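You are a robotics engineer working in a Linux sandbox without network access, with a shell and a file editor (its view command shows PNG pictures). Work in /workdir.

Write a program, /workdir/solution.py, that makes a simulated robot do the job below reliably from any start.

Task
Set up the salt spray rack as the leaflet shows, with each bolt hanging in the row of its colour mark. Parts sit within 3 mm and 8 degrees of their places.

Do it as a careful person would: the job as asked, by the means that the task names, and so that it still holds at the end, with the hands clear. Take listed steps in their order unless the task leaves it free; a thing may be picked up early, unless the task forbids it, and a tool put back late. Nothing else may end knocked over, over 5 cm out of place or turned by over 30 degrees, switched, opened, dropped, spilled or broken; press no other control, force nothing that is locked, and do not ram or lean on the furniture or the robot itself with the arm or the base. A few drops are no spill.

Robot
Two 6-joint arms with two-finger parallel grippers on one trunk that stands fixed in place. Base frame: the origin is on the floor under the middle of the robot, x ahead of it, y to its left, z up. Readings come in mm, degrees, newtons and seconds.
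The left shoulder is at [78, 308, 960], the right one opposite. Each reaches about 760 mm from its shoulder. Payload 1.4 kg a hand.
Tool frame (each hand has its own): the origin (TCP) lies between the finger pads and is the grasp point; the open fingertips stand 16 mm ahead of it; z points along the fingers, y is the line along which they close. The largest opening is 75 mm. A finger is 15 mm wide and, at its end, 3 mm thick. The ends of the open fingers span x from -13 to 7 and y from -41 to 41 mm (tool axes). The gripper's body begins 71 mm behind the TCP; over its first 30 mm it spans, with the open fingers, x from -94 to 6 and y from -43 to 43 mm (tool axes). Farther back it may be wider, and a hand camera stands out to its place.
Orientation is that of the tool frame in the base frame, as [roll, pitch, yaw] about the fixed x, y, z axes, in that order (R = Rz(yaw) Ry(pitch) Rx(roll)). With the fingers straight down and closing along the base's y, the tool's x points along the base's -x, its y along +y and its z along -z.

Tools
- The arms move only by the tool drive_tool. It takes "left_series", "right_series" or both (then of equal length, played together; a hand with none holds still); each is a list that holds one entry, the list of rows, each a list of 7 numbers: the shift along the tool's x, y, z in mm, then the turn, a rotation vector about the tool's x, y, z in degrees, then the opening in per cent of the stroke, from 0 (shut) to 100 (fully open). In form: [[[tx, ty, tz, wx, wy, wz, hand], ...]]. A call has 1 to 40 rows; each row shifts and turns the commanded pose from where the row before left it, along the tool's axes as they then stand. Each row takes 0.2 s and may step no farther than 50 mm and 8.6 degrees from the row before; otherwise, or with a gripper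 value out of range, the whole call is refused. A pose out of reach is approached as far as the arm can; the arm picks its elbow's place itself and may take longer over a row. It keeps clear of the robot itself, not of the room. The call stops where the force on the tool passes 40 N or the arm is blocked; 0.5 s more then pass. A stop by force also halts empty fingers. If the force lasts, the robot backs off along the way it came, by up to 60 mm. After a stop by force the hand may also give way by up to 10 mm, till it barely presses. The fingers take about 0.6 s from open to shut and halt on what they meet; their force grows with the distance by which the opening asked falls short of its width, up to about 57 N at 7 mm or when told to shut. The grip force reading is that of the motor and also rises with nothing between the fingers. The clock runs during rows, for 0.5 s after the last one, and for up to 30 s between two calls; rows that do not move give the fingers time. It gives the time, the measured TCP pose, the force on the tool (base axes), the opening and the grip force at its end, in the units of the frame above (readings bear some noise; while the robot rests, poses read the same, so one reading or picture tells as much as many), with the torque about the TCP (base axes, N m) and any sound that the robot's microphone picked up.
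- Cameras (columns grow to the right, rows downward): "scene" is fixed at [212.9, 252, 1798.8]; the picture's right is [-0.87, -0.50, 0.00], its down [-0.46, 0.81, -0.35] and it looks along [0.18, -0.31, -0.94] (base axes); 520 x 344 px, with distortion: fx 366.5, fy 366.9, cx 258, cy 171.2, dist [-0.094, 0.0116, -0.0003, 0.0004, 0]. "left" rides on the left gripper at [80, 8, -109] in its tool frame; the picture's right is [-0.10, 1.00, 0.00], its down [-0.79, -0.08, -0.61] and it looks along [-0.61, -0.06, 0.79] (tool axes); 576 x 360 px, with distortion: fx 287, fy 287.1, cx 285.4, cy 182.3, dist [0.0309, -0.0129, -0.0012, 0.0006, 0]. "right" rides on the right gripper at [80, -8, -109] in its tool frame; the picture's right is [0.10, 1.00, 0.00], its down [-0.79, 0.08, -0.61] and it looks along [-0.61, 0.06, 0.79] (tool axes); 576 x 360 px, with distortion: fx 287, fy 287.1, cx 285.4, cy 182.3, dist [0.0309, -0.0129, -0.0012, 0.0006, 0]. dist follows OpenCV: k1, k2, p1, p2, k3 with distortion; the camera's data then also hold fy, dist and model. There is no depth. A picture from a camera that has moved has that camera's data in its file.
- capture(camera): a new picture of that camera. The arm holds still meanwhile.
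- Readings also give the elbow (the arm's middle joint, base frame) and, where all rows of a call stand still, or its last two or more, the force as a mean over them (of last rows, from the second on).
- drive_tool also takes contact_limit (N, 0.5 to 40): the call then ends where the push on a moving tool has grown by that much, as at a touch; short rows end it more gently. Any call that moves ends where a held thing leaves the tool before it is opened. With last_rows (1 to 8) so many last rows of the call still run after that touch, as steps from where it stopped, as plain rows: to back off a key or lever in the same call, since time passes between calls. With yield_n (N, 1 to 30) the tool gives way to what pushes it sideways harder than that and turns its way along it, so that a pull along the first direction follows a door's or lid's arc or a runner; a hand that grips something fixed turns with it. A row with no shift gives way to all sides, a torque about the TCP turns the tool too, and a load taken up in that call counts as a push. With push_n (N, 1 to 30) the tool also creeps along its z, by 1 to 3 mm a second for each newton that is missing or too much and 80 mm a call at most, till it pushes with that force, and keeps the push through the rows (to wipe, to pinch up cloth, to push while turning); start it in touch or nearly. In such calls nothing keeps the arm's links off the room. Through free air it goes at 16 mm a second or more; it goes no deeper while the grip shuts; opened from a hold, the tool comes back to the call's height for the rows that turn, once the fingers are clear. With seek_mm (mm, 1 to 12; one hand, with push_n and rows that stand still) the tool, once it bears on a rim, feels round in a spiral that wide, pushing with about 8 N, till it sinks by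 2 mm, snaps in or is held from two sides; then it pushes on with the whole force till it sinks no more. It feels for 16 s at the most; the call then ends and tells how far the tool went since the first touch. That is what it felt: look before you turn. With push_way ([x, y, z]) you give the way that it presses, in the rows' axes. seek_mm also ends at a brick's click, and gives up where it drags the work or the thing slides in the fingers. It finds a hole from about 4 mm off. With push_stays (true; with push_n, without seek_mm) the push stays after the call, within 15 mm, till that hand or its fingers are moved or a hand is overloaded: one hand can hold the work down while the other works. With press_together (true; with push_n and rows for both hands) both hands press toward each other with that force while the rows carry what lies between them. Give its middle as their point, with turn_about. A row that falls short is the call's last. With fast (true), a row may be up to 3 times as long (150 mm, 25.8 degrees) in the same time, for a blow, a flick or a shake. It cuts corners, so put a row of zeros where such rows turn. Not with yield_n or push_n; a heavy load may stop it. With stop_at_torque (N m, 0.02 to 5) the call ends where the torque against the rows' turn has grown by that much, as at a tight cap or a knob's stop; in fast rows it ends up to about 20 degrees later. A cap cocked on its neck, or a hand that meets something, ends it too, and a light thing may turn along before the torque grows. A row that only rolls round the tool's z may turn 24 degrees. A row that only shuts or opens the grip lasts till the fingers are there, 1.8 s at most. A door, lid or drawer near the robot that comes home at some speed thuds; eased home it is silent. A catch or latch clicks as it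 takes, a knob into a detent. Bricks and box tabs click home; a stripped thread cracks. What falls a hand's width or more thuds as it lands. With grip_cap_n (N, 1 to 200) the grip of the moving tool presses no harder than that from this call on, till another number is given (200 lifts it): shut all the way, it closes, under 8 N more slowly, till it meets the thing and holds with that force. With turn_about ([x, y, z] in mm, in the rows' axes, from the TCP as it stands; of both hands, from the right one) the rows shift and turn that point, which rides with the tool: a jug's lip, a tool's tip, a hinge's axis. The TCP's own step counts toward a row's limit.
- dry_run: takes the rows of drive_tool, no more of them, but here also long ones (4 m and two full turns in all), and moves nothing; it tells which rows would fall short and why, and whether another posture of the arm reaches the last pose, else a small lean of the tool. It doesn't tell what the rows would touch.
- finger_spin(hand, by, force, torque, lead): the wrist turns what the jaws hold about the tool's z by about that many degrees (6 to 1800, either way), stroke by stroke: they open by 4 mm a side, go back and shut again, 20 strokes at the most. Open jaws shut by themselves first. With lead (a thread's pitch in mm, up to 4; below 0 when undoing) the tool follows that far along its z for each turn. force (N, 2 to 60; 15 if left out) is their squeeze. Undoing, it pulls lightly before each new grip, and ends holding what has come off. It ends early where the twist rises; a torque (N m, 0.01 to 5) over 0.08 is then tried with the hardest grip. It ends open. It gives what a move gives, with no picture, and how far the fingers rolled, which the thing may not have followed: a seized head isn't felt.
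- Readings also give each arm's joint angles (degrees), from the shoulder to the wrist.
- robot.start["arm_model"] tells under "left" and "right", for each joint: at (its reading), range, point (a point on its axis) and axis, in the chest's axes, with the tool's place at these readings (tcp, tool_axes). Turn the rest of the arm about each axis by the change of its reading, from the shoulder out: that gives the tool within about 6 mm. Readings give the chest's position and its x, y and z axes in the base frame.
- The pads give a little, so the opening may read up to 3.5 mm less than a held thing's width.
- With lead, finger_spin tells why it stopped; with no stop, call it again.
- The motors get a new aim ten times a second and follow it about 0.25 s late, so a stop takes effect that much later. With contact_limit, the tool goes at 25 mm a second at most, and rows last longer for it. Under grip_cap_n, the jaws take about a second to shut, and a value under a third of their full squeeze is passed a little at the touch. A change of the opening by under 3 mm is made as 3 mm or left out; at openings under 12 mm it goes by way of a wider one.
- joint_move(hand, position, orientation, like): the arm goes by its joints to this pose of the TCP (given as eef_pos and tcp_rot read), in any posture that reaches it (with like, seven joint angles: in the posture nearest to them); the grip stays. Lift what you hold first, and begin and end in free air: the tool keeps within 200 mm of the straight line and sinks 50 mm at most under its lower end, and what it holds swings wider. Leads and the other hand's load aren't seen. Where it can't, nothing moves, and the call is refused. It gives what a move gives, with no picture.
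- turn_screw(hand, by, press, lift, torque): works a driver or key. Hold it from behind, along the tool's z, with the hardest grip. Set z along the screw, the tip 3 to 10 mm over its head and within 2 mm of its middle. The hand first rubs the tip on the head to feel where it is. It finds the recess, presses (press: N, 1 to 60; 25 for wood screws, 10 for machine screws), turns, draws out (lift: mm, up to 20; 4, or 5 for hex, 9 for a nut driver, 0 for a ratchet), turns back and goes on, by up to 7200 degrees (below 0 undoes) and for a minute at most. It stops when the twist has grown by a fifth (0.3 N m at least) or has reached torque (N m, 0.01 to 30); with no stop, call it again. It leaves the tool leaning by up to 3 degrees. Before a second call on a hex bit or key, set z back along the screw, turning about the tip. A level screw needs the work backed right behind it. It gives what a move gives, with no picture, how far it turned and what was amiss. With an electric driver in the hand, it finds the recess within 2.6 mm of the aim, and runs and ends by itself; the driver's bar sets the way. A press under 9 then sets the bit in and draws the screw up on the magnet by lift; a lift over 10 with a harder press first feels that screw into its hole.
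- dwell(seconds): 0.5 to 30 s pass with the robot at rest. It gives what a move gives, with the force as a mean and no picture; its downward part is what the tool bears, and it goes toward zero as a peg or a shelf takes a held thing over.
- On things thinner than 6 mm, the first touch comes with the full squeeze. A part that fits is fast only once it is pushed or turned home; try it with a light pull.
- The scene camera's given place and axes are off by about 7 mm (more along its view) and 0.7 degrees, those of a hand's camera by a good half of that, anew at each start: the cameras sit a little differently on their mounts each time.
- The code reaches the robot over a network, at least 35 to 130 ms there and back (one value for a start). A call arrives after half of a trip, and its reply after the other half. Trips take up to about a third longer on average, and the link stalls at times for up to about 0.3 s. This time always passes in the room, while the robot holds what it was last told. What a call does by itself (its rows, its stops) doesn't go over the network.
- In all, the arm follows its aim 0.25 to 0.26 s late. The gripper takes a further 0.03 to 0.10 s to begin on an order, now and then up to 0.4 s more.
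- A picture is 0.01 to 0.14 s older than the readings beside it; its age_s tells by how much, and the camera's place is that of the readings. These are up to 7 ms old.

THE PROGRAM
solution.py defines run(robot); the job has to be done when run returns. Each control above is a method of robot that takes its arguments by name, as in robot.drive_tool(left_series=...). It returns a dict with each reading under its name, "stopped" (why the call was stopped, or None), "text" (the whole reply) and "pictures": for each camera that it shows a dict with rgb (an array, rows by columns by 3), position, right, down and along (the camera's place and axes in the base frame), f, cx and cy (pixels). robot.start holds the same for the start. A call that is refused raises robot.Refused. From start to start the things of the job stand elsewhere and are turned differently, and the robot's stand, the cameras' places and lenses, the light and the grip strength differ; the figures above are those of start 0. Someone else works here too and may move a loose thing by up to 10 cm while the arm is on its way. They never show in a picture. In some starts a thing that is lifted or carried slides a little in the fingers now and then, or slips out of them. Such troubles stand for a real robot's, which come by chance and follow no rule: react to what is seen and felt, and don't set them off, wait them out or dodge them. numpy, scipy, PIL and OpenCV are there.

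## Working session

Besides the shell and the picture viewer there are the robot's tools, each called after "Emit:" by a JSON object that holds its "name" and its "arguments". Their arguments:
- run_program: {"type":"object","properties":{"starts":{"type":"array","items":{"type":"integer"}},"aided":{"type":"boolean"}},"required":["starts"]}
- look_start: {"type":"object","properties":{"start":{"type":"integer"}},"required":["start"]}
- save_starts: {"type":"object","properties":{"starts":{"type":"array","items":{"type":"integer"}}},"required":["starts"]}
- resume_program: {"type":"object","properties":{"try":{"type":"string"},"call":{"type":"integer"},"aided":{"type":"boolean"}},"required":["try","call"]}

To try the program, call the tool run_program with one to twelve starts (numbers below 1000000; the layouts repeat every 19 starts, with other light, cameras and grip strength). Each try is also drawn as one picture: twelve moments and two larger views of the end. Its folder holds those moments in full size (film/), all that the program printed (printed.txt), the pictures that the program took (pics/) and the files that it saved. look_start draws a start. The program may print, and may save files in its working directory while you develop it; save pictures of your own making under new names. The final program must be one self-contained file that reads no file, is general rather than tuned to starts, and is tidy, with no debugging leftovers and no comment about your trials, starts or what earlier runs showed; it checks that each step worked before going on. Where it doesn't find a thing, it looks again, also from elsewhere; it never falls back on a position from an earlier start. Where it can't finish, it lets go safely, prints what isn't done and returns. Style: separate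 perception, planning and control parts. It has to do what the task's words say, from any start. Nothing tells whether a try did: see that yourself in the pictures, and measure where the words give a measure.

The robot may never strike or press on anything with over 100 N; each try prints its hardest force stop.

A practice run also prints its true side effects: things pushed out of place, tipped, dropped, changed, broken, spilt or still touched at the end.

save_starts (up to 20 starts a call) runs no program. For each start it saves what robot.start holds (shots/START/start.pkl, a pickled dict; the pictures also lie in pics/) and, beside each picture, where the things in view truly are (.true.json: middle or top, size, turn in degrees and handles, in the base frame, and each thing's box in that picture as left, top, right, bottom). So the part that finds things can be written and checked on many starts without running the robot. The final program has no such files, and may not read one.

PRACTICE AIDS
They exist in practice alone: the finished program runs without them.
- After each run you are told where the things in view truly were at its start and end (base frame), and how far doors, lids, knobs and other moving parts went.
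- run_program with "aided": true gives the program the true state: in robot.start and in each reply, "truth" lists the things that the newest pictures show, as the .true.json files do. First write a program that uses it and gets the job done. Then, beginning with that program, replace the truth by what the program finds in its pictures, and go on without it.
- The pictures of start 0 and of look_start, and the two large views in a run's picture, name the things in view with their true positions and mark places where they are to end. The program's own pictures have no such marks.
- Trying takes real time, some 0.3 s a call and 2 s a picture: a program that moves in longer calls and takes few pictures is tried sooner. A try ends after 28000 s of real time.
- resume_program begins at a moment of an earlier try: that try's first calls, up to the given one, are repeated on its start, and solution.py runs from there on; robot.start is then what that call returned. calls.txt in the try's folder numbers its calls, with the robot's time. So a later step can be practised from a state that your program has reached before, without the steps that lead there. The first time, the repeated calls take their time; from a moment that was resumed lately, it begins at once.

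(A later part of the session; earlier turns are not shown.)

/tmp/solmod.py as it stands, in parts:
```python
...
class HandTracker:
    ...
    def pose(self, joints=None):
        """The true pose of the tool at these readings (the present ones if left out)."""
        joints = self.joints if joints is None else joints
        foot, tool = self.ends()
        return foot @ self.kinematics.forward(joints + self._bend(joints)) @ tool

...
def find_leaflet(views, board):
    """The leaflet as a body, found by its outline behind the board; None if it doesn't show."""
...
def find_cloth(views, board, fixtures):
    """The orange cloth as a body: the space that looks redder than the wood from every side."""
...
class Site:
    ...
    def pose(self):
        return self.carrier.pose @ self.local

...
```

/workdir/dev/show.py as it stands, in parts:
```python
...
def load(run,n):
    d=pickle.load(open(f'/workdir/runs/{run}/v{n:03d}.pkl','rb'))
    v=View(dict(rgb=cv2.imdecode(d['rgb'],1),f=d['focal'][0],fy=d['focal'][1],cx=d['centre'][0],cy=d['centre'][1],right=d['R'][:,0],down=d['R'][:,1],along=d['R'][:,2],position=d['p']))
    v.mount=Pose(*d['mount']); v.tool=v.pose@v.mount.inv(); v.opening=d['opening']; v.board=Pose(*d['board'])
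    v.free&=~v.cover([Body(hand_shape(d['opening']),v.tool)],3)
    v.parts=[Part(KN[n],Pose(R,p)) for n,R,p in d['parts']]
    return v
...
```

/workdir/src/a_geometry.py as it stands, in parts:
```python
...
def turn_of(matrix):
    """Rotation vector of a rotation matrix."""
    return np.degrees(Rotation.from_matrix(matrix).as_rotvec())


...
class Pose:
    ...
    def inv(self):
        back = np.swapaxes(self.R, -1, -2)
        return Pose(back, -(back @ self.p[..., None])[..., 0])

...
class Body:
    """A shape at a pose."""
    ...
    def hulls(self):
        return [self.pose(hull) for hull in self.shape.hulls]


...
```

```bash
cd /workdir; cat src/e_detect.py; cat dev/lib.py dev/t1.py dev/show.py; ls shots; ls shots/0/pics; cat shots/7/pics/000_scene.true.json | head -c 5000
```

```text
# ======================================================================================
# Perception: finding the loose things
# ======================================================================================

def colours_at(view, points, screens=()):
    """Pixel colours of the points that are in sight."""
    seen = view.sees(points)
    for body in screens:
        seen[seen] = ~body.hides(points[seen], view.pose.p)
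    return view.lookup(view.rgb, view.project(points[seen])).astype(float)


def grid(x0, x1, y0, y1, z, cell):
    xs, ys = np.meshgrid(np.arange(x0, x1 + 1e-6, cell), np.arange(y0, y1 + 1e-6, cell), indexing='ij')
    return np.dstack([xs, ys, np.full_like(xs, z)])


def redness(rgb):
    return np.log((rgb[..., 0] + 20) / (rgb[..., 1] + 20))


def find_leaflet(views, board):
    """The leaflet as a body, found by its outline behind the board; None if it doesn't show."""
    shape, best = leaflet_shape(), (0, None)
    places = board(grid(LEAFLET_X - 28, LEAFLET_X + 28, -180, 180, 0, 4).reshape(-1, 3))
    for yaw in np.arange(-12, 13, 1.5):
        turn, rating = board.R @ rot([0, 0, yaw]), 0
        points, steps = shape.points[::2] @ turn.T, shape.tangents[::2] @ turn.T
        for view in views:
            pixels = view.project(points + places[:, None])
            normals = view.normals(points + places.mean(0), steps)[1]
            rating = rating + ((view.contrast(view.lookup(view.tensor, pixels), normals)[0] - .15)
                               * view.lookup(view.free, pixels)).sum(1)
        best = max(best, (rating.max(), Pose(turn, places[rating.argmax()])), key=lambda option: option[0])
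    if best[1] is None:
        return None
    fit = fit_body(shape, best[1], views, information((5, 5, .3), (.1, .1, 1.5)))
    return Body(shape, fit.pose) if fit.share > .3 and fit.matched > 25 else None


def find_cloth(views, board, fixtures):
    """The orange cloth as a body: the space that looks redder than the wood from every side."""
    wood = [colours_at(view, board(grid(-100, 120, -390, 390, BOARD_Z, 15).reshape(-1, 3)), fixtures) for view in views]
    level = np.median(redness(np.vstack(wood)))
    floor = board(grid(*TABLE, TABLE_Z, 6).reshape(-1, 3)).reshape(-1, int((TABLE[3] - TABLE[2]) / 6) + 1, 3)
    cells = floor + np.arange(4, 65, 6)[:, None, None, None] * UP
    seen, red = np.zeros(cells.shape[:3]), np.zeros(cells.shape[:3])
    for view in views:
        on_wood = view.cover([fixtures[1]])
        mask = (redness(view.rgb.astype(np.float32)) > level + np.where(on_wood, .22, 0)).astype(np.uint8)
        mask = cv2.morphologyEx(mask, cv2.MORPH_CLOSE, np.ones((7, 7), np.uint8))
        pixels = view.project(cells)
        seen += view.lookup(view.free, pixels)
        red += view.lookup(view.free & (mask > 0), pixels)
    filled = np.logical_and.accumulate((seen >= 2) & (red >= .9 * seen), axis=0)
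    count, labels, stats, _ = cv2.connectedComponentsWithStats(
        cv2.morphologyEx(filled[2].astype(np.uint8), cv2.MORPH_OPEN, np.ones((5, 5), np.uint8)))
    if count < 2 or stats[1:, cv2.CC_STAT_AREA].max() < 100:
        return None
    patch = cv2.dilate((labels == 1 + stats[1:, cv2.CC_STAT_AREA].argmax()).astype(np.uint8), np.ones((5, 5), np.uint8))
    points = np.vstack([cells[filled & (patch > 0)], floor[filled[0] & (patch > 0)]])
    ways = np.vstack([circle(1, z, 14) for z in (-1, .3, 1.5)])
    return Body(Shape().solid(points[np.unique((points @ ways.T).argmax(0))]), Pose())


class Clues:
    """The edges in a view that the known bodies do not explain; busy bodies carry patterns of their own."""

    BINS = 8

    def __init__(self, view, plain, busy):
        self.view = view
        points, steps = visible_edges(view, plain, busy)
        known = np.zeros(view.free.shape, np.uint8)
        ends = np.stack([view.project(points - steps / 2), view.project(points + steps / 2)], 1)
        cv2.polylines(known, list(ends[(ends > -1e3).all((1, 2))].round().astype(np.int32)), False, 1, 4)
        normals = circle(1, 0, 2 * self.BINS)[:self.BINS].astype(np.float32)
        self.edges = np.dstack([view.contrast(view.tensor, normal)[0] * (known == 0) for normal in normals])
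        self.open = view.free & view.cover(plain, -3) & ~view.cover(busy, 3)
        near = cv2.dilate(self.edges, np.ones((5, 5), np.uint8))
        chance = np.where(self.open[..., None], .3, cv2.blur(near, (41, 41)) + .2) * np.where(known, .3, 1)[..., None]
        self.score = ((near - chance) * view.free[..., None]).astype(np.float32)
        self.marked = cv2.morphologyEx(((self.edges.max(2) > .55) & self.open).astype(np.uint8), cv2.MORPH_CLOSE,
                                       cv2.getStructuringElement(cv2.MORPH_ELLIPSE, (19, 19)))

    def explain(self, body):
        cover = self.view.cover([body], 2)
        self.open &= ~cover
        self.edges[cover], self.score[cover] = 0, -.1

    def _read(self, layers, pixels, normals):
        bins = np.round(np.arctan2(normals[..., 1], normals[..., 0]) * self.BINS / np.pi).astype(int) % self.BINS
        return layers.take(cell_index(pixels[..., 1], pixels[..., 0], layers.shape) * self.BINS + bins)

    def rate(self, points, steps, shifts):
        """How well the edge samples meet unexplained edges, for each of their shifts."""
        pixels, normals, weight = self.view.normals(points, steps)
        slopes = self.view.project(points[:, None] + np.eye(3)) - pixels[:, None]
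        return weight @ self._read(self.score, pixels[:, None] + shifts @ slopes, normals[:, None])

    def support(self, body, screens):
        """The amount of the body's edges that lies on unexplained edges, and their whole amount."""
        pixels, normals, weight = self.view.normals(*body.edges(self.view.pose.p, screens))
        weight = weight * self.view.lookup(self.view.free, pixels)
        return vec(weight @ self._read(self.edges, pixels, normals), weight.sum())


def likely_spots(clues, ground):
    """Places where the views agree that something stands, as (agreement, place), the clearest first."""
    heights = ground.heights[::2, ::2]
    cells = np.argwhere((heights > TABLE_Z - 1) & (heights < DECK_Z + 10))
    floor = np.column_stack([ground.CORNER + cells * 2 * ground.CELL, heights[tuple(cells.T)]])
    agreement = np.zeros(heights.shape, np.float32)
    for rise in (10, 25, 50):
        seen, marked = 1., 0.
        for clue in clues:
            pixels = clue.view.project(floor + rise * UP)
            seen = seen + clue.view.lookup(clue.open, pixels)
            marked = marked + clue.view.lookup(clue.open * clue.marked, pixels)
        agreement[tuple(cells.T)] += np.maximum(marked / seen - .35, 0)
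    agreement = cv2.GaussianBlur(agreement, (0, 0), 2)
    peaks = np.argwhere((agreement > .04) & (agreement == cv2.dilate(agreement, np.ones((9, 9), np.uint8))))
    return sorted(((agreement[tuple(peak)], ground.CORNER + peak * 2 * ground.CELL) for peak in peaks),
                  key=lambda spot: -spot[0])


def resting_places(kind, turn, spots, ground):
    """Where the part's middle lies when it rests over those of the spots that bear it in this attitude."""
    skin = (kind.skin - kind.middle) @ turn.T
    skin = skin[skin[:, 2] < skin[:, 2].min() + (60 if kind is TUBE else 22)]
    skin = skin[::1 + len(skin) // 70]
    gaps = ground.gap(np.moveaxis(np.pad(spots, ((0, 0), (0, 1))).T[:, :, None] + skin.T[:, None], 0, -1))
    lowest = gaps.min(1)
    touching = gaps < lowest[:, None] + 2.5
    borne = (touching @ (1. * (skin @ circle(1, 0, 6).T > -4))).all(1) & (-lowest > TABLE_Z) & (-lowest < DECK_Z + 70)
    return np.column_stack([spots, -lowest])[borne]


def guess_pose(kind, spot, clues, ground):
    """The best rough pose of a part that covers a spot, with its rating."""
    offsets, best = grid(-60, 60, -60, 60, 0, 3).reshape(-1, 3)[:, :2], (0, None)
    for turn in kind.rests:
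        axis = turn[:2, 2] * kind.length * .4
        along = np.clip(offsets @ axis / (axis @ axis + 1e-6), -1, 1)
        near = norm(offsets - along[:, None] * axis) < (50 if kind is DECK else 26 if kind is FUNNEL else 19)
        places = resting_places(kind, turn, offsets[near] + spot, ground)
        if len(places) > 1:
            centre = np.median(places, 0)
            body = Body(kind.shape, Pose(turn, centre - turn @ kind.middle))
            rating = sum(2 * clue.rate(*(array[::2] for array in body.edges(clue.view.pose.p)), places - centre)
                         for clue in clues)
            if rating.max() > best[0]:
                best = (rating.max(), body.pose.shifted(places[rating.argmax()] - centre))
    return best


def tube_way_round(pose, views):
    """The tube's pose with z toward its open end: the scale's rings run nearer to that end."""
    def ring(view, height):
        eye = pose.inv()(view.pose.p)
        arc = circle(15.5, 0, 48, phase=np.degrees(np.arctan2(eye[1], eye[0])))[np.arange(-5, 6)]
        points = pose(arc + (height + np.arange(-4.5, 4.6, .5))[:, None, None] * UP)
        levels = cv2.remap(view.rgb[..., 0].astype(np.float32), view.project(points).astype(np.float32), None,
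                           cv2.INTER_LINEAR).mean(1)
        return (np.minimum(levels[:-10], levels[10:]) - levels[5:-5]).max() if view.sees(points).all() else np.nan

    depths = np.array([[ring(view, height) for height in (74, 11)] for view in views])
    top, foot = np.nansum(depths, 0) / (np.isfinite(depths).sum(0) + 1e-6)
    return pose @ Pose(rot([180, 0, 0]), (0, 0, TUBE.length)) if foot > top + 1.5 else pose


def identify(spot, kinds, clues, ground, screens):
    """The part that explains a spot best, how sure that is (1 is sure enough) and its merit."""
    middle = vec(*spot, 20 - ground.gap(vec(*spot, 0)))
    clues = sorted((clue for clue in clues if clue.view.sees(middle)),
                   key=lambda clue: norm(clue.view.pose.p - middle) / (clue.view.sees(middle + circle(25, 0, 6)).mean() + .1))
    best = (None, 0., 0.)
    for kind in kinds if len(clues) > 1 else ():
        rating, pose = guess_pose(kind, spot, clues[:4], ground)
        if rating > 25:
            fit = fit_body(kind.shape, pose, [clue.view for clue in clues[:6]], information(5, 10), screens, (5, 4, 3, 3, 2, 2))
            part = Part(kind, fit.pose)
            met, whole = sum(clue.support(part, screens) for clue in clues[:6])
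            if fit.share * (met - .2 * whole) > best[2]:
                sure = min(fit.share / .38, met / (whole + 10) / .35, fit.matched / 85)
                best = (part, sure, fit.share * (met - .2 * whole))
    if best[0] is not None and best[0].kind is TUBE:
        best[0].pose = tube_way_round(best[0].pose, [clue.view for clue in clues])
    return best


def find_parts(views, wanted, plain, busy, ground):
    """Searches the views for a list of kinds: gives the parts found and the places that need a closer look."""
    clues = [Clues(view, plain, busy) for view in views]
    kinds, found, doubts, tried = [kind for kind in KINDS if kind in wanted], [], [], []
    spots = likely_spots(clues, ground)
    while spots and len(tried) < 12 + len(wanted):
        agreement, spot = spots.pop(0)
        if agreement < .3 and all(sum(part.kind is kind for _, part in found) >= wanted.count(kind) for kind in kinds):
            break
        if all(norm(spot - other) > 14 for other in tried):
            part, sure, merit = identify(spot, kinds, clues, ground, plain + busy + [part for _, part in found])
            if sure >= 1:
                found.append((merit, part))
                for clue in clues:
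                    clue.explain(part)
                spots = likely_spots(clues, ground)
            else:
                tried.append(spot)
                doubts.append((sure + agreement, vec(*spot, 15 - ground.gap(vec(*spot, 0)))))
    found.sort(key=lambda item: -item[0])
    parts = [part for kind in kinds for part in [part for _, part in found if part.kind is kind][:wanted.count(kind)]]
    return parts, [place for _, place in sorted(doubts, key=lambda doubt: -doubt[0])]


def levelled(part, ground):
    """The pose of a part, set square on the ground if it very nearly stands on one of its ends."""
    way = UP * np.sign(part.pose.axis[2])
    if angle(part.pose.axis, way) > 4:
        return part.pose
    pose = part.pose.moved(np.append(np.zeros(3), turn_of(align(part.pose.axis, way))), part.middle)
    gap = ground.gap(pose(part.kind.skin)).min()
    return pose.shifted(-gap * UP) if abs(gap) < 2.5 else pose


def tone(views, body, board, screens):
    """Yellowness and brightness of a body, beside those of the board's wood in the same pictures."""
    wood, tones = board(grid(-100, 120, -390, 390, BOARD_Z, 15).reshape(-1, 3)), []
    for view in views:
        middle = np.vstack(body.hulls()).mean(0)
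        nearer = [other for other in screens if isinstance(other, Part) and other is not body
                  and norm(other.middle - view.pose.p) < norm(middle - view.pose.p) - 15]
        own = view.rgb[view.cover([body], -2) & view.free & ~view.cover(nearer)].astype(float)
        reference = colours_at(view, wood, screens)
        if len(own) > 60 and len(reference) > 10:
            r, g, b = (np.log(own + 8) - np.log(np.median(reference, 0) + 8)).T
            tones.append((np.median((r + g) / 2 - b), np.median(g)))
    return np.median(tones, 0) if tones else None


def sort_by_tone(tones, finishes, typical):
    """The finish of each tone, such that each of the listed finishes is given once at the most."""
    costs = np.reshape([norm(seen - typical[finish]) ** 2 for seen in tones for finish in finishes], (len(tones), len(finishes)))
    return {index: finishes[choice] for index, choice in zip(*linear_sum_assignment(costs))}
import glob,pickle,sys,os
SRC=''.join(open(f).read() for f in sorted(glob.glob('/workdir/src/*.py')))
open('/tmp/solmod.py','w').write(SRC); sys.path.insert(0,'/tmp')
from solmod import *
from mont import mont
np.set_printoptions(precision=2,suppress=True,linewidth=170)
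def rpy(a): return Rotation.from_euler('xyz',a,degrees=True).as_matrix()
def overlay(v,P,sc=1,col=(0,0,255),im=None):
    if im is None: im=cv2.resize(v.rgb[...,::-1],None,fx=sc,fy=sc,interpolation=cv2.INTER_CUBIC)
    uv=v.project(P)
    for u in uv[v.lookup(v.free,uv)]: cv2.circle(im,tuple(np.round((u+.5)*sc-.5).astype(int)),0 if sc<2 else 1,col,-1)
    return im
def flip(im): return np.ascontiguousarray(im[::-1,::-1])
from surv import *
board,fx,views,truth,W,shots=load('runs/006_start33')
world=World(board); t=time.time(); world.leaflet=find_leaflet(views,board); world.cloth=find_cloth(views,board,fx); world.parts=[Part(globals()[k.upper()],Pose(R,p)) for k,R,p in pickle.load(open('/tmp/p33.pkl','rb'))]
tr=[HandTracker(Kinematics(s)) for s in (1,-1)]
for k in tr: k.follow(k.kinematics.inverse(Pose(tool_turn(0,5),(300,430*k.kinematics.side,990))),np.zeros(6))
deck=Part(DECK,board@Pose(None,(0,DECK_Y,DECK_Z)))
for p in world.parts:
    site={NUT:Site(world.base,Pose(None,(*PINS[0],768)),20,6),POST:Site(world.base,Pose(None,(44,-28,758)),10),DECK:Site(world.base,Pose(None,(0,DECK_Y,DECK_Z)),10),BOLT:Site(deck,Pose(None,(34,45,-42)),50,8),TUBE:Site(world.base,Pose(None,(*SOCKET,758)),10),FUNNEL:Site(world.base,Pose(None,(*SOCKET,834)),9)}[p.kind]
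    t=time.time(); print(p.kind.name,p.middle,p.pose.axis); h=plan_hop(world,[tr[p.kind not in (POST,DECK)]],p,site); print('     ',h and h.cost,round(time.time()-t,1))
v=views[0]; v.pose=Pose(rot([-30.6,-27.7,81.1]),(80,-8,-109)); t=time.time()
tg=board(grid(-220,200,-520,-40,0,30).reshape(-1,3)); tg[:,2]=20-world.relief(*world.parts).gap(tg); tg=tg[tg[:,2]<810]
q=plan_views(world,tr[1],v,tg,12,np.random.default_rng(0)); print(len(tg),time.time()-t,np.array([tr[1].pose(x).p for x in q]))
from lib import *
KN={k.name:k for k in KINDS}
def load(run,n):
    d=pickle.load(open(f'/workdir/runs/{run}/v{n:03d}.pkl','rb'))
    v=View(dict(rgb=cv2.imdecode(d['rgb'],1),f=d['focal'][0],fy=d['focal'][1],cx=d['centre'][0],cy=d['centre'][1],right=d['R'][:,0],down=d['R'][:,1],along=d['R'][:,2],position=d['p']))
    v.mount=Pose(*d['mount']); v.tool=v.pose@v.mount.inv(); v.opening=d['opening']; v.board=Pose(*d['board'])
    v.free&=~v.cover([Body(hand_shape(d['opening']),v.tool)],3)
    v.parts=[Part(KN[n],Pose(R,p)) for n,R,p in d['parts']]
    return v
def crop(v,bodies,centre=None,half=(70,70),sc=4,both=True):
    raw=cv2.resize(v.rgb[...,::-1],None,fx=sc,fy=sc,interpolation=cv2.INTER_CUBIC); im=raw.copy()
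    for b in bodies: overlay(v,b.edges(v.pose.p)[0],sc,im=im)
    c=v.project(v.tool(vec(0,0,30)) if centre is None else centre).astype(int)
    c=np.clip(c,half,np.array([576,360])-half)
    cut=lambda a:flip(a[(c[1]-half[1])*sc:(c[1]+half[1])*sc,(c[0]-half[0])*sc:(c[0]+half[0])*sc])
    return np.vstack([cut(raw),cut(im)]) if both else cut(im)
if __name__=='__main__':
    run=sys.argv[1]; ims=[]; full='-f' in sys.argv
    for n in [int(a) for a in sys.argv[2:] if a[0]!='-']:
        v=load(run,n); bodies=v.parts+[Body(base_shape(),v.board)]
        if full:
            im=cv2.resize(v.rgb[...,::-1],None,fx=1.,fy=1.)
            if '-r' not in sys.argv:
                for b in bodies: overlay(v,b.edges(v.pose.p)[0],1,im=im)
            im=flip(im)
        else: im=crop(v,bodies,half=(45,55))
        cv2.putText(im,str(n),(4,18),0,.6,(0,255,255),2); ims.append(im)
    k=3 if full else 5
    while len(ims)%k and len(ims)>k: ims.append(0*ims[0])
    cv2.imwrite('/workdir/v/a.png',np.vstack([np.hstack(ims[i:i+k]) for i in range(0,len(ims),k)]))
0
1
10
11
12
13
14
15
16
17
18
2
3
4
5
6
7
8
9
000_left.json
000_left.png
000_left.true.json
000_right.json
000_right.png
000_right.true.json
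000_scene.json
000_scene.png
000_scene.true.json
{"time_s": 0.0, "things": [{"name": "plated sample nut", "centre": [308.0, -172.0, 759.0], "size": [24.0, 28.0, 14.0], "yaw": -109.0, "tilt": 0, "foot_top_z": [752.0, 766.0], "box": [273, 151, 280, 159]}, {"name": "plated sample nut", "centre": [489.0, -124.0, 759.0], "size": [24.0, 28.0, 14.0], "yaw": 59.0, "tilt": 0, "foot_top_z": [752.0, 766.0]}, {"name": "rack post", "centre": [280.0, 365.0, 792.0], "size": [16.0, 16.0, 76.0], "yaw": -90.0, "tilt": 0, "foot_top_z": [754.0, 830.0], "box": [173, 267, 183, 281]}, {"name": "rack post", "centre": [280.0, 313.0, 792.0], "size": [16.0, 16.0, 76.0], "yaw": -90.0, "tilt": 0, "foot_top_z": [754.0, 830.0], "box": [186, 253, 195, 267]}, {"name": "rack post", "centre": [280.0, 261.0, 792.0], "size": [16.0, 16.0, 76.0], "yaw": -90.0, "tilt": 0, "foot_top_z": [754.0, 830.0], "box": [198, 240, 206, 254]}, {"name": "rack post", "centre": [280.0, 209.0, 792.0], "size": [16.0, 16.0, 76.0], "yaw": -90.0, "tilt": 0, "foot_top_z": [754.0, 830.0], "box": [209, 227, 217, 241]}, {"name": "rack deck", "centre": [410.0, 290.0, 775.0], "size": [174.0, 112.0, 30.0], "yaw": -90.0, "tilt": 0, "foot_top_z": [760.0, 790.0], "box": [131, 207, 196, 268]}, {"name": "zinc sample bolt", "centre": [369.0, -343.0, 782.0], "size": [24.0, 28.0, 60.0], "yaw": -16.0, "tilt": 0, "foot_top_z": [752.0, 812.0], "box": [286, 107, 292, 121]}, {"name": "zinc sample bolt", "centre": [548.0, -241.0, 750.0], "size": [24.0, 28.0, 60.0], "yaw": 40.0, "tilt": 85, "foot_top_z": [730.0, 771.0], "box": [230, 109, 237, 125]}, {"name": "yellow sample bolt", "centre": [189.0, -163.0, 770.0], "size": [24.0, 28.0, 60.0], "yaw": 135.0, "tilt": 0, "foot_top_z": [740.0, 800.0], "box": [301, 163, 308, 171]}, {"name": "yellow sample bolt",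 "centre": [240.0, -423.0, 770.0], "size": [24.0, 28.0, 60.0], "yaw": -123.0, "tilt": 0, "foot_top_z": [740.0, 800.0], "box": [327, 110, 334, 126]}, {"name": "black sample bolt", "centre": [337.0, -240.0, 782.0], "size": [24.0, 28.0, 60.0], "yaw": -87.0, "tilt": 0, "foot_top_z": [752.0, 812.0], "box": [277, 127, 284, 143]}, {"name": "black sample bolt", "centre": [338.0, -417.0, 770.0], "size": [24.0, 28.0, 60.0], "yaw": 128.0, "tilt": 0, "foot_top_z": [740.0, 800.0], "box": [303, 101, 310, 115]}, {"name": "fog collector tube", "centre": [513.0, -321.0, 782.0], "size": [31.0, 31.0, 85.0], "yaw": 42.0, "tilt": 0, "foot_top_z": [740.0, 825.0], "box": [249, 96, 258, 113]}, {"name": "fog collector funnel", "centre": [203.0, -312.0, 764.0], "size": [56.0, 56.0, 48.0], "yaw": -15.0, "tilt": 0, "foot_top_z": [740.0, 788.0], "box": [316, 132, 331, 149]}, {"name": "salt spray rack base", "centre": [360.0, 15.0, 770.0], "size": [280.0, 120.0, 36.0], "yaw": -90.0, "tilt": 0, "foot_top_z": [752.0, 788.0], "box": [190, 152, 271, 224]}]}
```

View /workdir/start0/pics/000_scene.png

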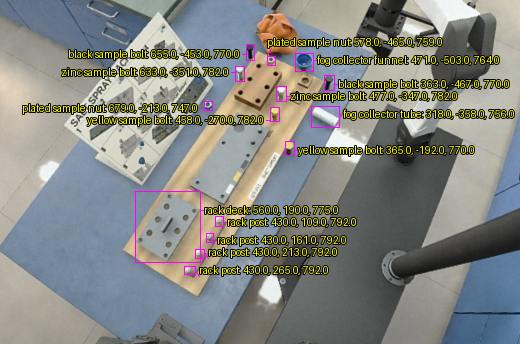

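```bash
cd /workdir; cat > /tmp/lay.py <<'E'
import json,glob
for s in range(19):
    T={}
    for c in ('scene','right','left'):
        for t in json.load(open(f'/workdir/shots/{s}/pics/000_{c}.true.json'))['things']:
            T[(t['name'],tuple(t['centre']))]=t
    b=[t for t in T.values() if t['name'].endswith('base')][0]['centre']
    print('L',s,'base',b[:2],len(T), set(t['name'] for t in T.values())-{'plated sample nut','rack post','rack deck','zinc sample bolt','yellow sample bolt','black sample bolt','fog collector tube','fog collector funnel','salt spray rack base'})
    print('   ',' | '.join(f"{t['name'].split()[-1][:2]} {t['centre'][0]:.0f},{t['centre'][1]:.0f},{t['centre'][2]:.0f} y{t['yaw']:.0f}"+(f" T{t['tilt']}" if t['tilt'] else '') for t in T.values() if t['name'].split()[-1] in('nut','bolt','tube','funnel')))
E
python /tmp/lay.py
```

```text
  File "/tmp/lay.py", line 7, in <module>
    b=[t for t in T.values() if t['name'].endswith('base')][0]['centre']
      ~~~~~~~~~~~~~~~~~~~~~~~~~~~~~~~~~~~~~~~~~~~~~~~~~~~~~^^^
IndexError: list index out of range
```

```bash
cd /workdir; cat > /tmp/lay.py <<'E'
import json,glob
for s in range(19):
    T={}
    for c in ('scene','right','left'):
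        for t in json.load(open(f'/workdir/shots/{s}/pics/000_{c}.true.json'))['things']:
            T[(t['name'],tuple(t['centre']))]=t
    b=[t['centre'] for t in T.values() if t['name'].endswith('base')] or [[t['centre'][0]-50,t['centre'][1]-275] for t in T.values() if t['name'].endswith('deck')]
    print('L',s,'base',b and b[0][:2],len(T), set(t['name'] for t in T.values())-{'plated sample nut','rack post','rack deck','zinc sample bolt','yellow sample bolt','black sample bolt','fog collector tube','fog collector funnel','salt spray rack base'})
    print('   ',' | '.join(f"{t['name'].split()[-1][:2]} {t['centre'][0]:.0f},{t['centre'][1]:.0f},{t['centre'][2]:.0f} y{t['yaw']:.0f}"+(f" T{t['tilt']}" if t['tilt'] else '') for t in T.values() if t['name'].split()[-1] in('nut','bolt','tube','funnel')))
E
python /tmp/lay.py; python - <<'E'
import pickle
d=pickle.load(open('/workdir/shots/0/start.pkl','rb'))
print(d.keys()); import pprint; pprint.pprint(d['arm_model']['right'])
E
```

```text
L 0 base [510.0, -85.0] 15 set()
    nu 679,-213,747 y103 | nu 578,-465,759 y-10 | bo 633,-351,782 y69 | bo 477,-347,782 y123 | bo 365,-192,770 y-142 | bo 458,-270,782 y-101 | bo 655,-453,770 y-39 | bo 363,-467,770 y-67 | tu 318,-358,756 y-94 T90 | fu 471,-503,764 y76
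L 1 base [510.0, -85.0] 16 {'salt spray rack work board'}
    nu 515,-461,759 y-25 | nu 356,-188,747 y-143 | bo 353,-305,770 y-13 | bo 679,-228,770 y15 | bo 467,-496,770 y75 | bo 694,-325,770 y-178 | bo 481,-289,782 y-117 | bo 412,-206,782 y42 | tu 353,-240,782 y8 | fu 390,-477,776 y125
L 2 base [410.0, -135.0] 16 {'salt spray rack work board'}
    nu 558,-280,747 y-137 | nu 392,-583,747 y-32 | bo 259,-491,770 y132 | bo 338,-322,782 y-155 | bo 254,-327,770 y61 | bo 536,-464,782 y66 | bo 550,-354,770 y-18 | bo 250,-389,770 y-64 | tu 284,-237,794 y170 | fu 335,-495,778 y-90
L 3 base [460.0, -85.0] 16 set()
    nu 310,-444,752 y-88 T90 | nu 608,-412,752 y-83 T90 | bo 495,-453,782 y8 | bo 371,-194,782 y92 | bo 445,-392,782 y-168 | bo 277,-479,750 y86 T85 | bo 314,-261,750 y163 T85 | bo 625,-467,770 y-25 | tu 431,-316,794 y38 | fu 604,-273,764 y133
L 4 base [460.0, -85.0] 16 set()
    nu 409,-514,747 y-89 | nu 346,-444,759 y-164 | bo 526,-255,782 y95 | bo 621,-378,770 y27 | bo 531,-478,760 y-3 T90 | bo 605,-435,770 y-12 | bo 290,-391,770 y153 | bo 343,-220,782 y45 | tu 295,-236,782 y91 | fu 607,-248,764 y-127
L 5 base [460.0, 65.0] 16 set()
    nu 436,-368,747 y-96 | nu 573,-39,759 y-156 | bo 291,-253,770 y93 | bo 292,-127,770 y170 | bo 354,-66,782 y-46 | bo 538,-110,782 y-68 | bo 600,-221,770 y-155 | bo 554,-301,782 y-88 | tu 347,-205,794 y-4 | fu 294,-322,764 y158
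L 6 base [460.0, -135.0] 16 set()
    nu 507,-509,759 y80 | nu 321,-499,754 y-147 T39 | bo 449,-583,770 y-156 | bo 607,-267,770 y147 | bo 438,-391,782 y6 | bo 456,-444,782 y65 | bo 443,-313,782 y141 | bo 601,-476,770 y-112 | tu 268,-310,756 y-93 T90 | fu 277,-424,760 y76 T66
L 7 base [360.0, 15.0] 16 set()
    nu 308,-172,759 y-109 | nu 489,-124,759 y59 | bo 369,-343,782 y-16 | bo 548,-241,750 y40 T85 | bo 189,-163,770 y135 | bo 240,-423,770 y-123 | bo 337,-240,782 y-87 | bo 338,-417,770 y128 | tu 513,-321,782 y42 | fu 203,-312,764 y-15
L 8 base [410.0, -85.0] 16 set()
    nu 260,-394,747 y89 | nu 574,-184,747 y-119 | bo 511,-193,782 y25 | bo 264,-343,770 y-115 | bo 237,-268,770 y81 | bo 391,-511,770 y79 | bo 589,-406,770 y48 | bo 321,-505,770 y-146 | tu 237,-453,782 y11 | fu 558,-286,764 y-109
L 9 base [510.0, 15.0] 16 {'orange cloth'}
    nu 490,-409,747 y21 | nu 354,-269,747 y164 | bo 429,-243,782 y-146 | bo 493,-308,782 y91 | bo 652,-311,770 y-88 | bo 413,-404,770 y-68 | bo 686,-255,770 y82 | bo 504,-361,782 y92 | tu 334,-206,756 y119 T90 | fu 653,-157,764 y78
L 10 base [460.0, -35.0] 16 set()
    nu 313,-402,752 y92 T90 | nu 312,-144,747 y66 | bo 322,-327,770 y102 | bo 307,-282,770 y22 | bo 437,-213,782 y57 | bo 338,-457,770 y84 | bo 413,-472,770 y154 | bo 610,-189,770 y77 | tu 368,-188,794 y-19 | fu 604,-297,764 y-172
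L 11 base [460.0, -85.0] 16 set()
    nu 435,-345,759 y171 | nu 637,-446,747 y28 | bo 324,-511,770 y-49 | bo 370,-196,782 y144 | bo 627,-226,750 y56 T85 | bo 297,-195,770 y-123 | bo 447,-440,782 y-10 | bo 634,-306,750 y-60 T85 | tu 294,-265,782 y-160 | fu 331,-410,776 y171
L 12 base [510.0, -35.0] 16 set()
    nu 606,-191,759 y-9 | nu 450,-485,747 y82 | bo 661,-197,770 y12 | bo 564,-401,782 y95 | bo 342,-315,770 y0 | bo 697,-424,750 y94 T85 | bo 360,-447,770 y-165 | bo 456,-257,782 y-177 | tu 388,-287,794 y-118 | fu 345,-195,764 y-67
L 13 base [460.0, -35.0] 16 {'salt spray rack work board'}
    nu 369,-170,759 y29 | nu 600,-308,754 y-138 T34 | bo 384,-252,782 y-39 | bo 343,-314,782 y106 | bo 385,-456,770 y-116 | bo 570,-204,782 y159 | bo 601,-136,770 y-142 | bo 292,-321,770 y177 | tu 313,-443,782 y-28 | fu 385,-395,778 y-90
L 14 base [510.0, -35.0] 16 {'orange cloth'}
    nu 466,-228,759 y-84 | nu 366,-379,747 y-42 | bo 362,-264,751 y-24 T83 | bo 489,-304,782 y143 | bo 662,-164,770 y-85 | bo 568,-390,782 y-95 | bo 478,-508,750 y14 T85 | bo 356,-349,751 y-38 T84 | tu 683,-226,779 y75 T51 | fu 667,-381,764 y-91
L 15 base [360.0, -35.0] 16 set()
    nu 424,-411,759 y91 | nu 313,-450,747 y-19 | bo 267,-175,782 y-90 | bo 528,-169,770 y-129 | bo 404,-212,782 y89 | bo 211,-439,770 y-86 | bo 529,-326,750 y32 T85 | bo 194,-211,750 y-122 T85 | tu 194,-140,782 y-9 | fu 216,-316,764 y176
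L 16 base [510.0, 15.0] 16 set()
    nu 371,-352,754 y17 T41 | nu 390,-85,759 y-147 | bo 677,-152,770 y108 | bo 359,-245,770 y-166 | bo 668,-85,770 y-122 | bo 621,-344,782 y-155 | bo 619,-244,782 y100 | bo 409,-152,782 y2 | tu 697,-292,756 y-91 T90 | fu 469,-424,764 y166
L 17 base [510.0, -35.0] 16 {'orange cloth'}
    nu 603,-161,759 y-115 | nu 651,-251,753 y-1 T36 | bo 345,-174,770 y-171 | bo 468,-268,782 y-164 | bo 682,-151,770 y-2 | bo 449,-474,770 y113 | bo 392,-140,782 y-81 | bo 342,-376,770 y31 | tu 669,-324,782 y-133 | fu 348,-263,764 y71
L 18 base [410.0, -85.0] 16 set()
    nu 362,-297,759 y77 | nu 594,-377,747 y162 | bo 237,-230,770 y30 | bo 519,-278,782 y159 | bo 494,-435,782 y107 | bo 255,-336,770 y31 | bo 610,-345,750 y102 T85 | bo 584,-428,770 y83 | tu 241,-458,782 y31 | fu 335,-445,778 y-90
dict_keys(['stopped', 'text', 'time_s', 'left_eef_pos', 'left_tcp_rot', 'left_wrist_force', 'left_torque', 'left_opening', 'left_finger_force', 'left_joint angles', 'left_elbow', 'right_eef_pos', 'right_tcp_rot', 'right_wrist_force', 'right_torque', 'right_opening', 'right_finger_force', 'right_joint angles', 'right_elbow', 'chest position', 'chest axes', 'pictures', 'arm_model'])
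{'at': [-42.54, 3.82, 0.0, 96.03, 79.54, 91.02, -42.2],
 'axis': [[0.0, 0.0, 1.0],
          [0.6761, 0.7368, 0.0],
          [0.0, 0.0, 0.0],
          [0.6761, 0.7368, 0.0],
          [0.6761, 0.7368, 0.0],
          [-0.7368, 0.676, -0.0104],
          [-0.0044, -0.0202, -0.9998]],
 'point': [[60.0, -300.0, -40.9],
           [74.8, -313.5, 0.0],
           [74.8, -313.5, 0.0],
           [87.7, -325.4, 263.4],
           [273.2, -495.5, 280.6],
           [302.8, -522.8, 207.0],
           [273.6, -496.8, 171.3]],
 'range': [[-148.0, 173.0],
           [-88.0, 118.0],
           [0.0, 0.0],
           [2.0, 175.0],
           [-88.0, 88.0],
           [2.0, 178.0],
           [-118.0, 118.0]],
 'slides': [False, False, False, False, False, False, False],
 'tcp': [229.0, -499.2, 40.5],
 'tool_axes': [[-1.0, 0.0061, 0.0042],
               [0.006, 0.9998, -0.0202],
               [-0.0044, -0.0202, -0.9998]]}
```

```bash
cd /workdir/dev; cat > w0.py <<'E'
from show import *
import json,os
out={}
for run in ('012_start0','012_start3','012_start6','012_start7','011_start1','010_start2'):
    views=[load(run,n) for n in range(1,13)]
    b=views[-1].board; fx=[Body(s(),b) for s in (table_shape,board_shape,base_shape)]
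    L=find_leaflet(views,b); C=find_cloth(views,b,fx)
    h=b.inv()(C.hulls()[0]) if C else None
    print(run,b.p,(b.inv()@L.pose).p,turn_of((b.inv()@L.pose).R),'cloth',None if h is None else (h.min(0),h.max(0)))
    last=max(int(f[1:4]) for f in os.listdir(f'../runs/{run}') if f.startswith('v') and f.endswith('pkl'))
    v=load(run,last)
    out[run]=dict(board=(b.R,b.p),leaflet=(L.pose.R,L.pose.p),cloth=C and C.hulls()[0],parts=[(p.kind.name,p.pose.R,p.pose.p) for p in v.parts])
pickle.dump(out,open('/tmp/fail.pkl','wb'))
for s in range(19):
    for c in ('scene','right','left'):
        for t in json.load(open(f'/workdir/shots/{s}/pics/000_{c}.true.json'))['things']:
            if 'cloth' in t['name']: print(s,t)
E
python w0.py; cat mont.py; python - <<'E'
import cv2,numpy as np
ims=[]
for s in range(19):
    im=cv2.imread(f'/workdir/shots/{s}/pics/000_scene.png'); im=cv2.resize(im,(390,258),interpolation=cv2.INTER_AREA); cv2.putText(im,str(s),(4,20),0,.7,(0,0,255),2); ims.append(im)
ims.append(0*ims[0])
cv2.imwrite('/workdir/v/a.png',np.vstack([np.hstack(ims[i:i+5]) for i in range(0,20,5)]))
E
```

```text
012_start0 [506. -90.   0.] [197.9    0.3   -0.14] [0.03 0.02 0.18] cloth (array([  66., -594.,  740.]), array([ 204., -486.,  792.]))
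012_start3 [452. -78.   0.] [203.49 -16.27  -0.07] [-0.01 -0.03  0.71] cloth (array([  78., -588.,  740.]), array([ 204., -492.,  798.]))
012_start6 [ 458. -150.    0.] [206.95  67.02  -0.08] [ 0.09 -0.03  2.54] cloth (array([  72., -588.,  740.]), array([ 204., -486.,  792.]))
012_start7 [350.  24.   0.] [204.37 -83.92  -0.22] [-0.04  0.    3.88] cloth (array([  78., -594.,  740.]), array([ 192., -498.,  798.]))
011_start1 [506. -60.   0.] [204.82   6.17  -0.22] [0.06 0.   1.82] cloth (array([  72., -594.,  740.]), array([ 204., -498.,  786.]))
import sys,cv2,numpy as np
def mont(ims,out,cols=2,scale=1.0):
    ims=[cv2.resize(i,None,fx=scale,fy=scale,interpolation=cv2.INTER_CUBIC) if scale!=1 else i for i in ims]
    h=max(i.shape[0] for i in ims);w=max(i.shape[1] for i in ims)
    rows=-(-len(ims)//cols);M=np.zeros((rows*h,cols*w,3),np.uint8)
    for k,i in enumerate(ims): M[k//cols*h:k//cols*h+i.shape[0],k%cols*w:k%cols*w+i.shape[1]]=i
    cv2.imwrite(out,M)
if __name__=='__main__':
    out,cols,scale=sys.argv[1],int(sys.argv[2]),float(sys.argv[3])
    ims=[]
    for f in sys.argv[4:]:
        i=cv2.imread(f); cv2.putText(i,f.split('/')[-1][:-4],(3,14),0,0.45,(0,0,255),1); ims.append(i)
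    mont(ims,out,cols,scale)Traceback (most recent call last):
  File "/workdir/dev/w0.py", line 5, in <module>
    views=[load(run,n) for n in range(1,13)]
           ~~~~^^^^^^^
  File "/workdir/dev/show.py", line 4, in load
    d=pickle.load(open(f'/workdir/runs/{run}/v{n:03d}.pkl','rb'))
                  ~~~~^^^^^^^^^^^^^^^^^^^^^^^^^^^^^^^^^^^^^^^^^^
FileNotFoundError: [Errno 2] No such file or directory: '/workdir/runs/010_start2/v001.pkl'
```

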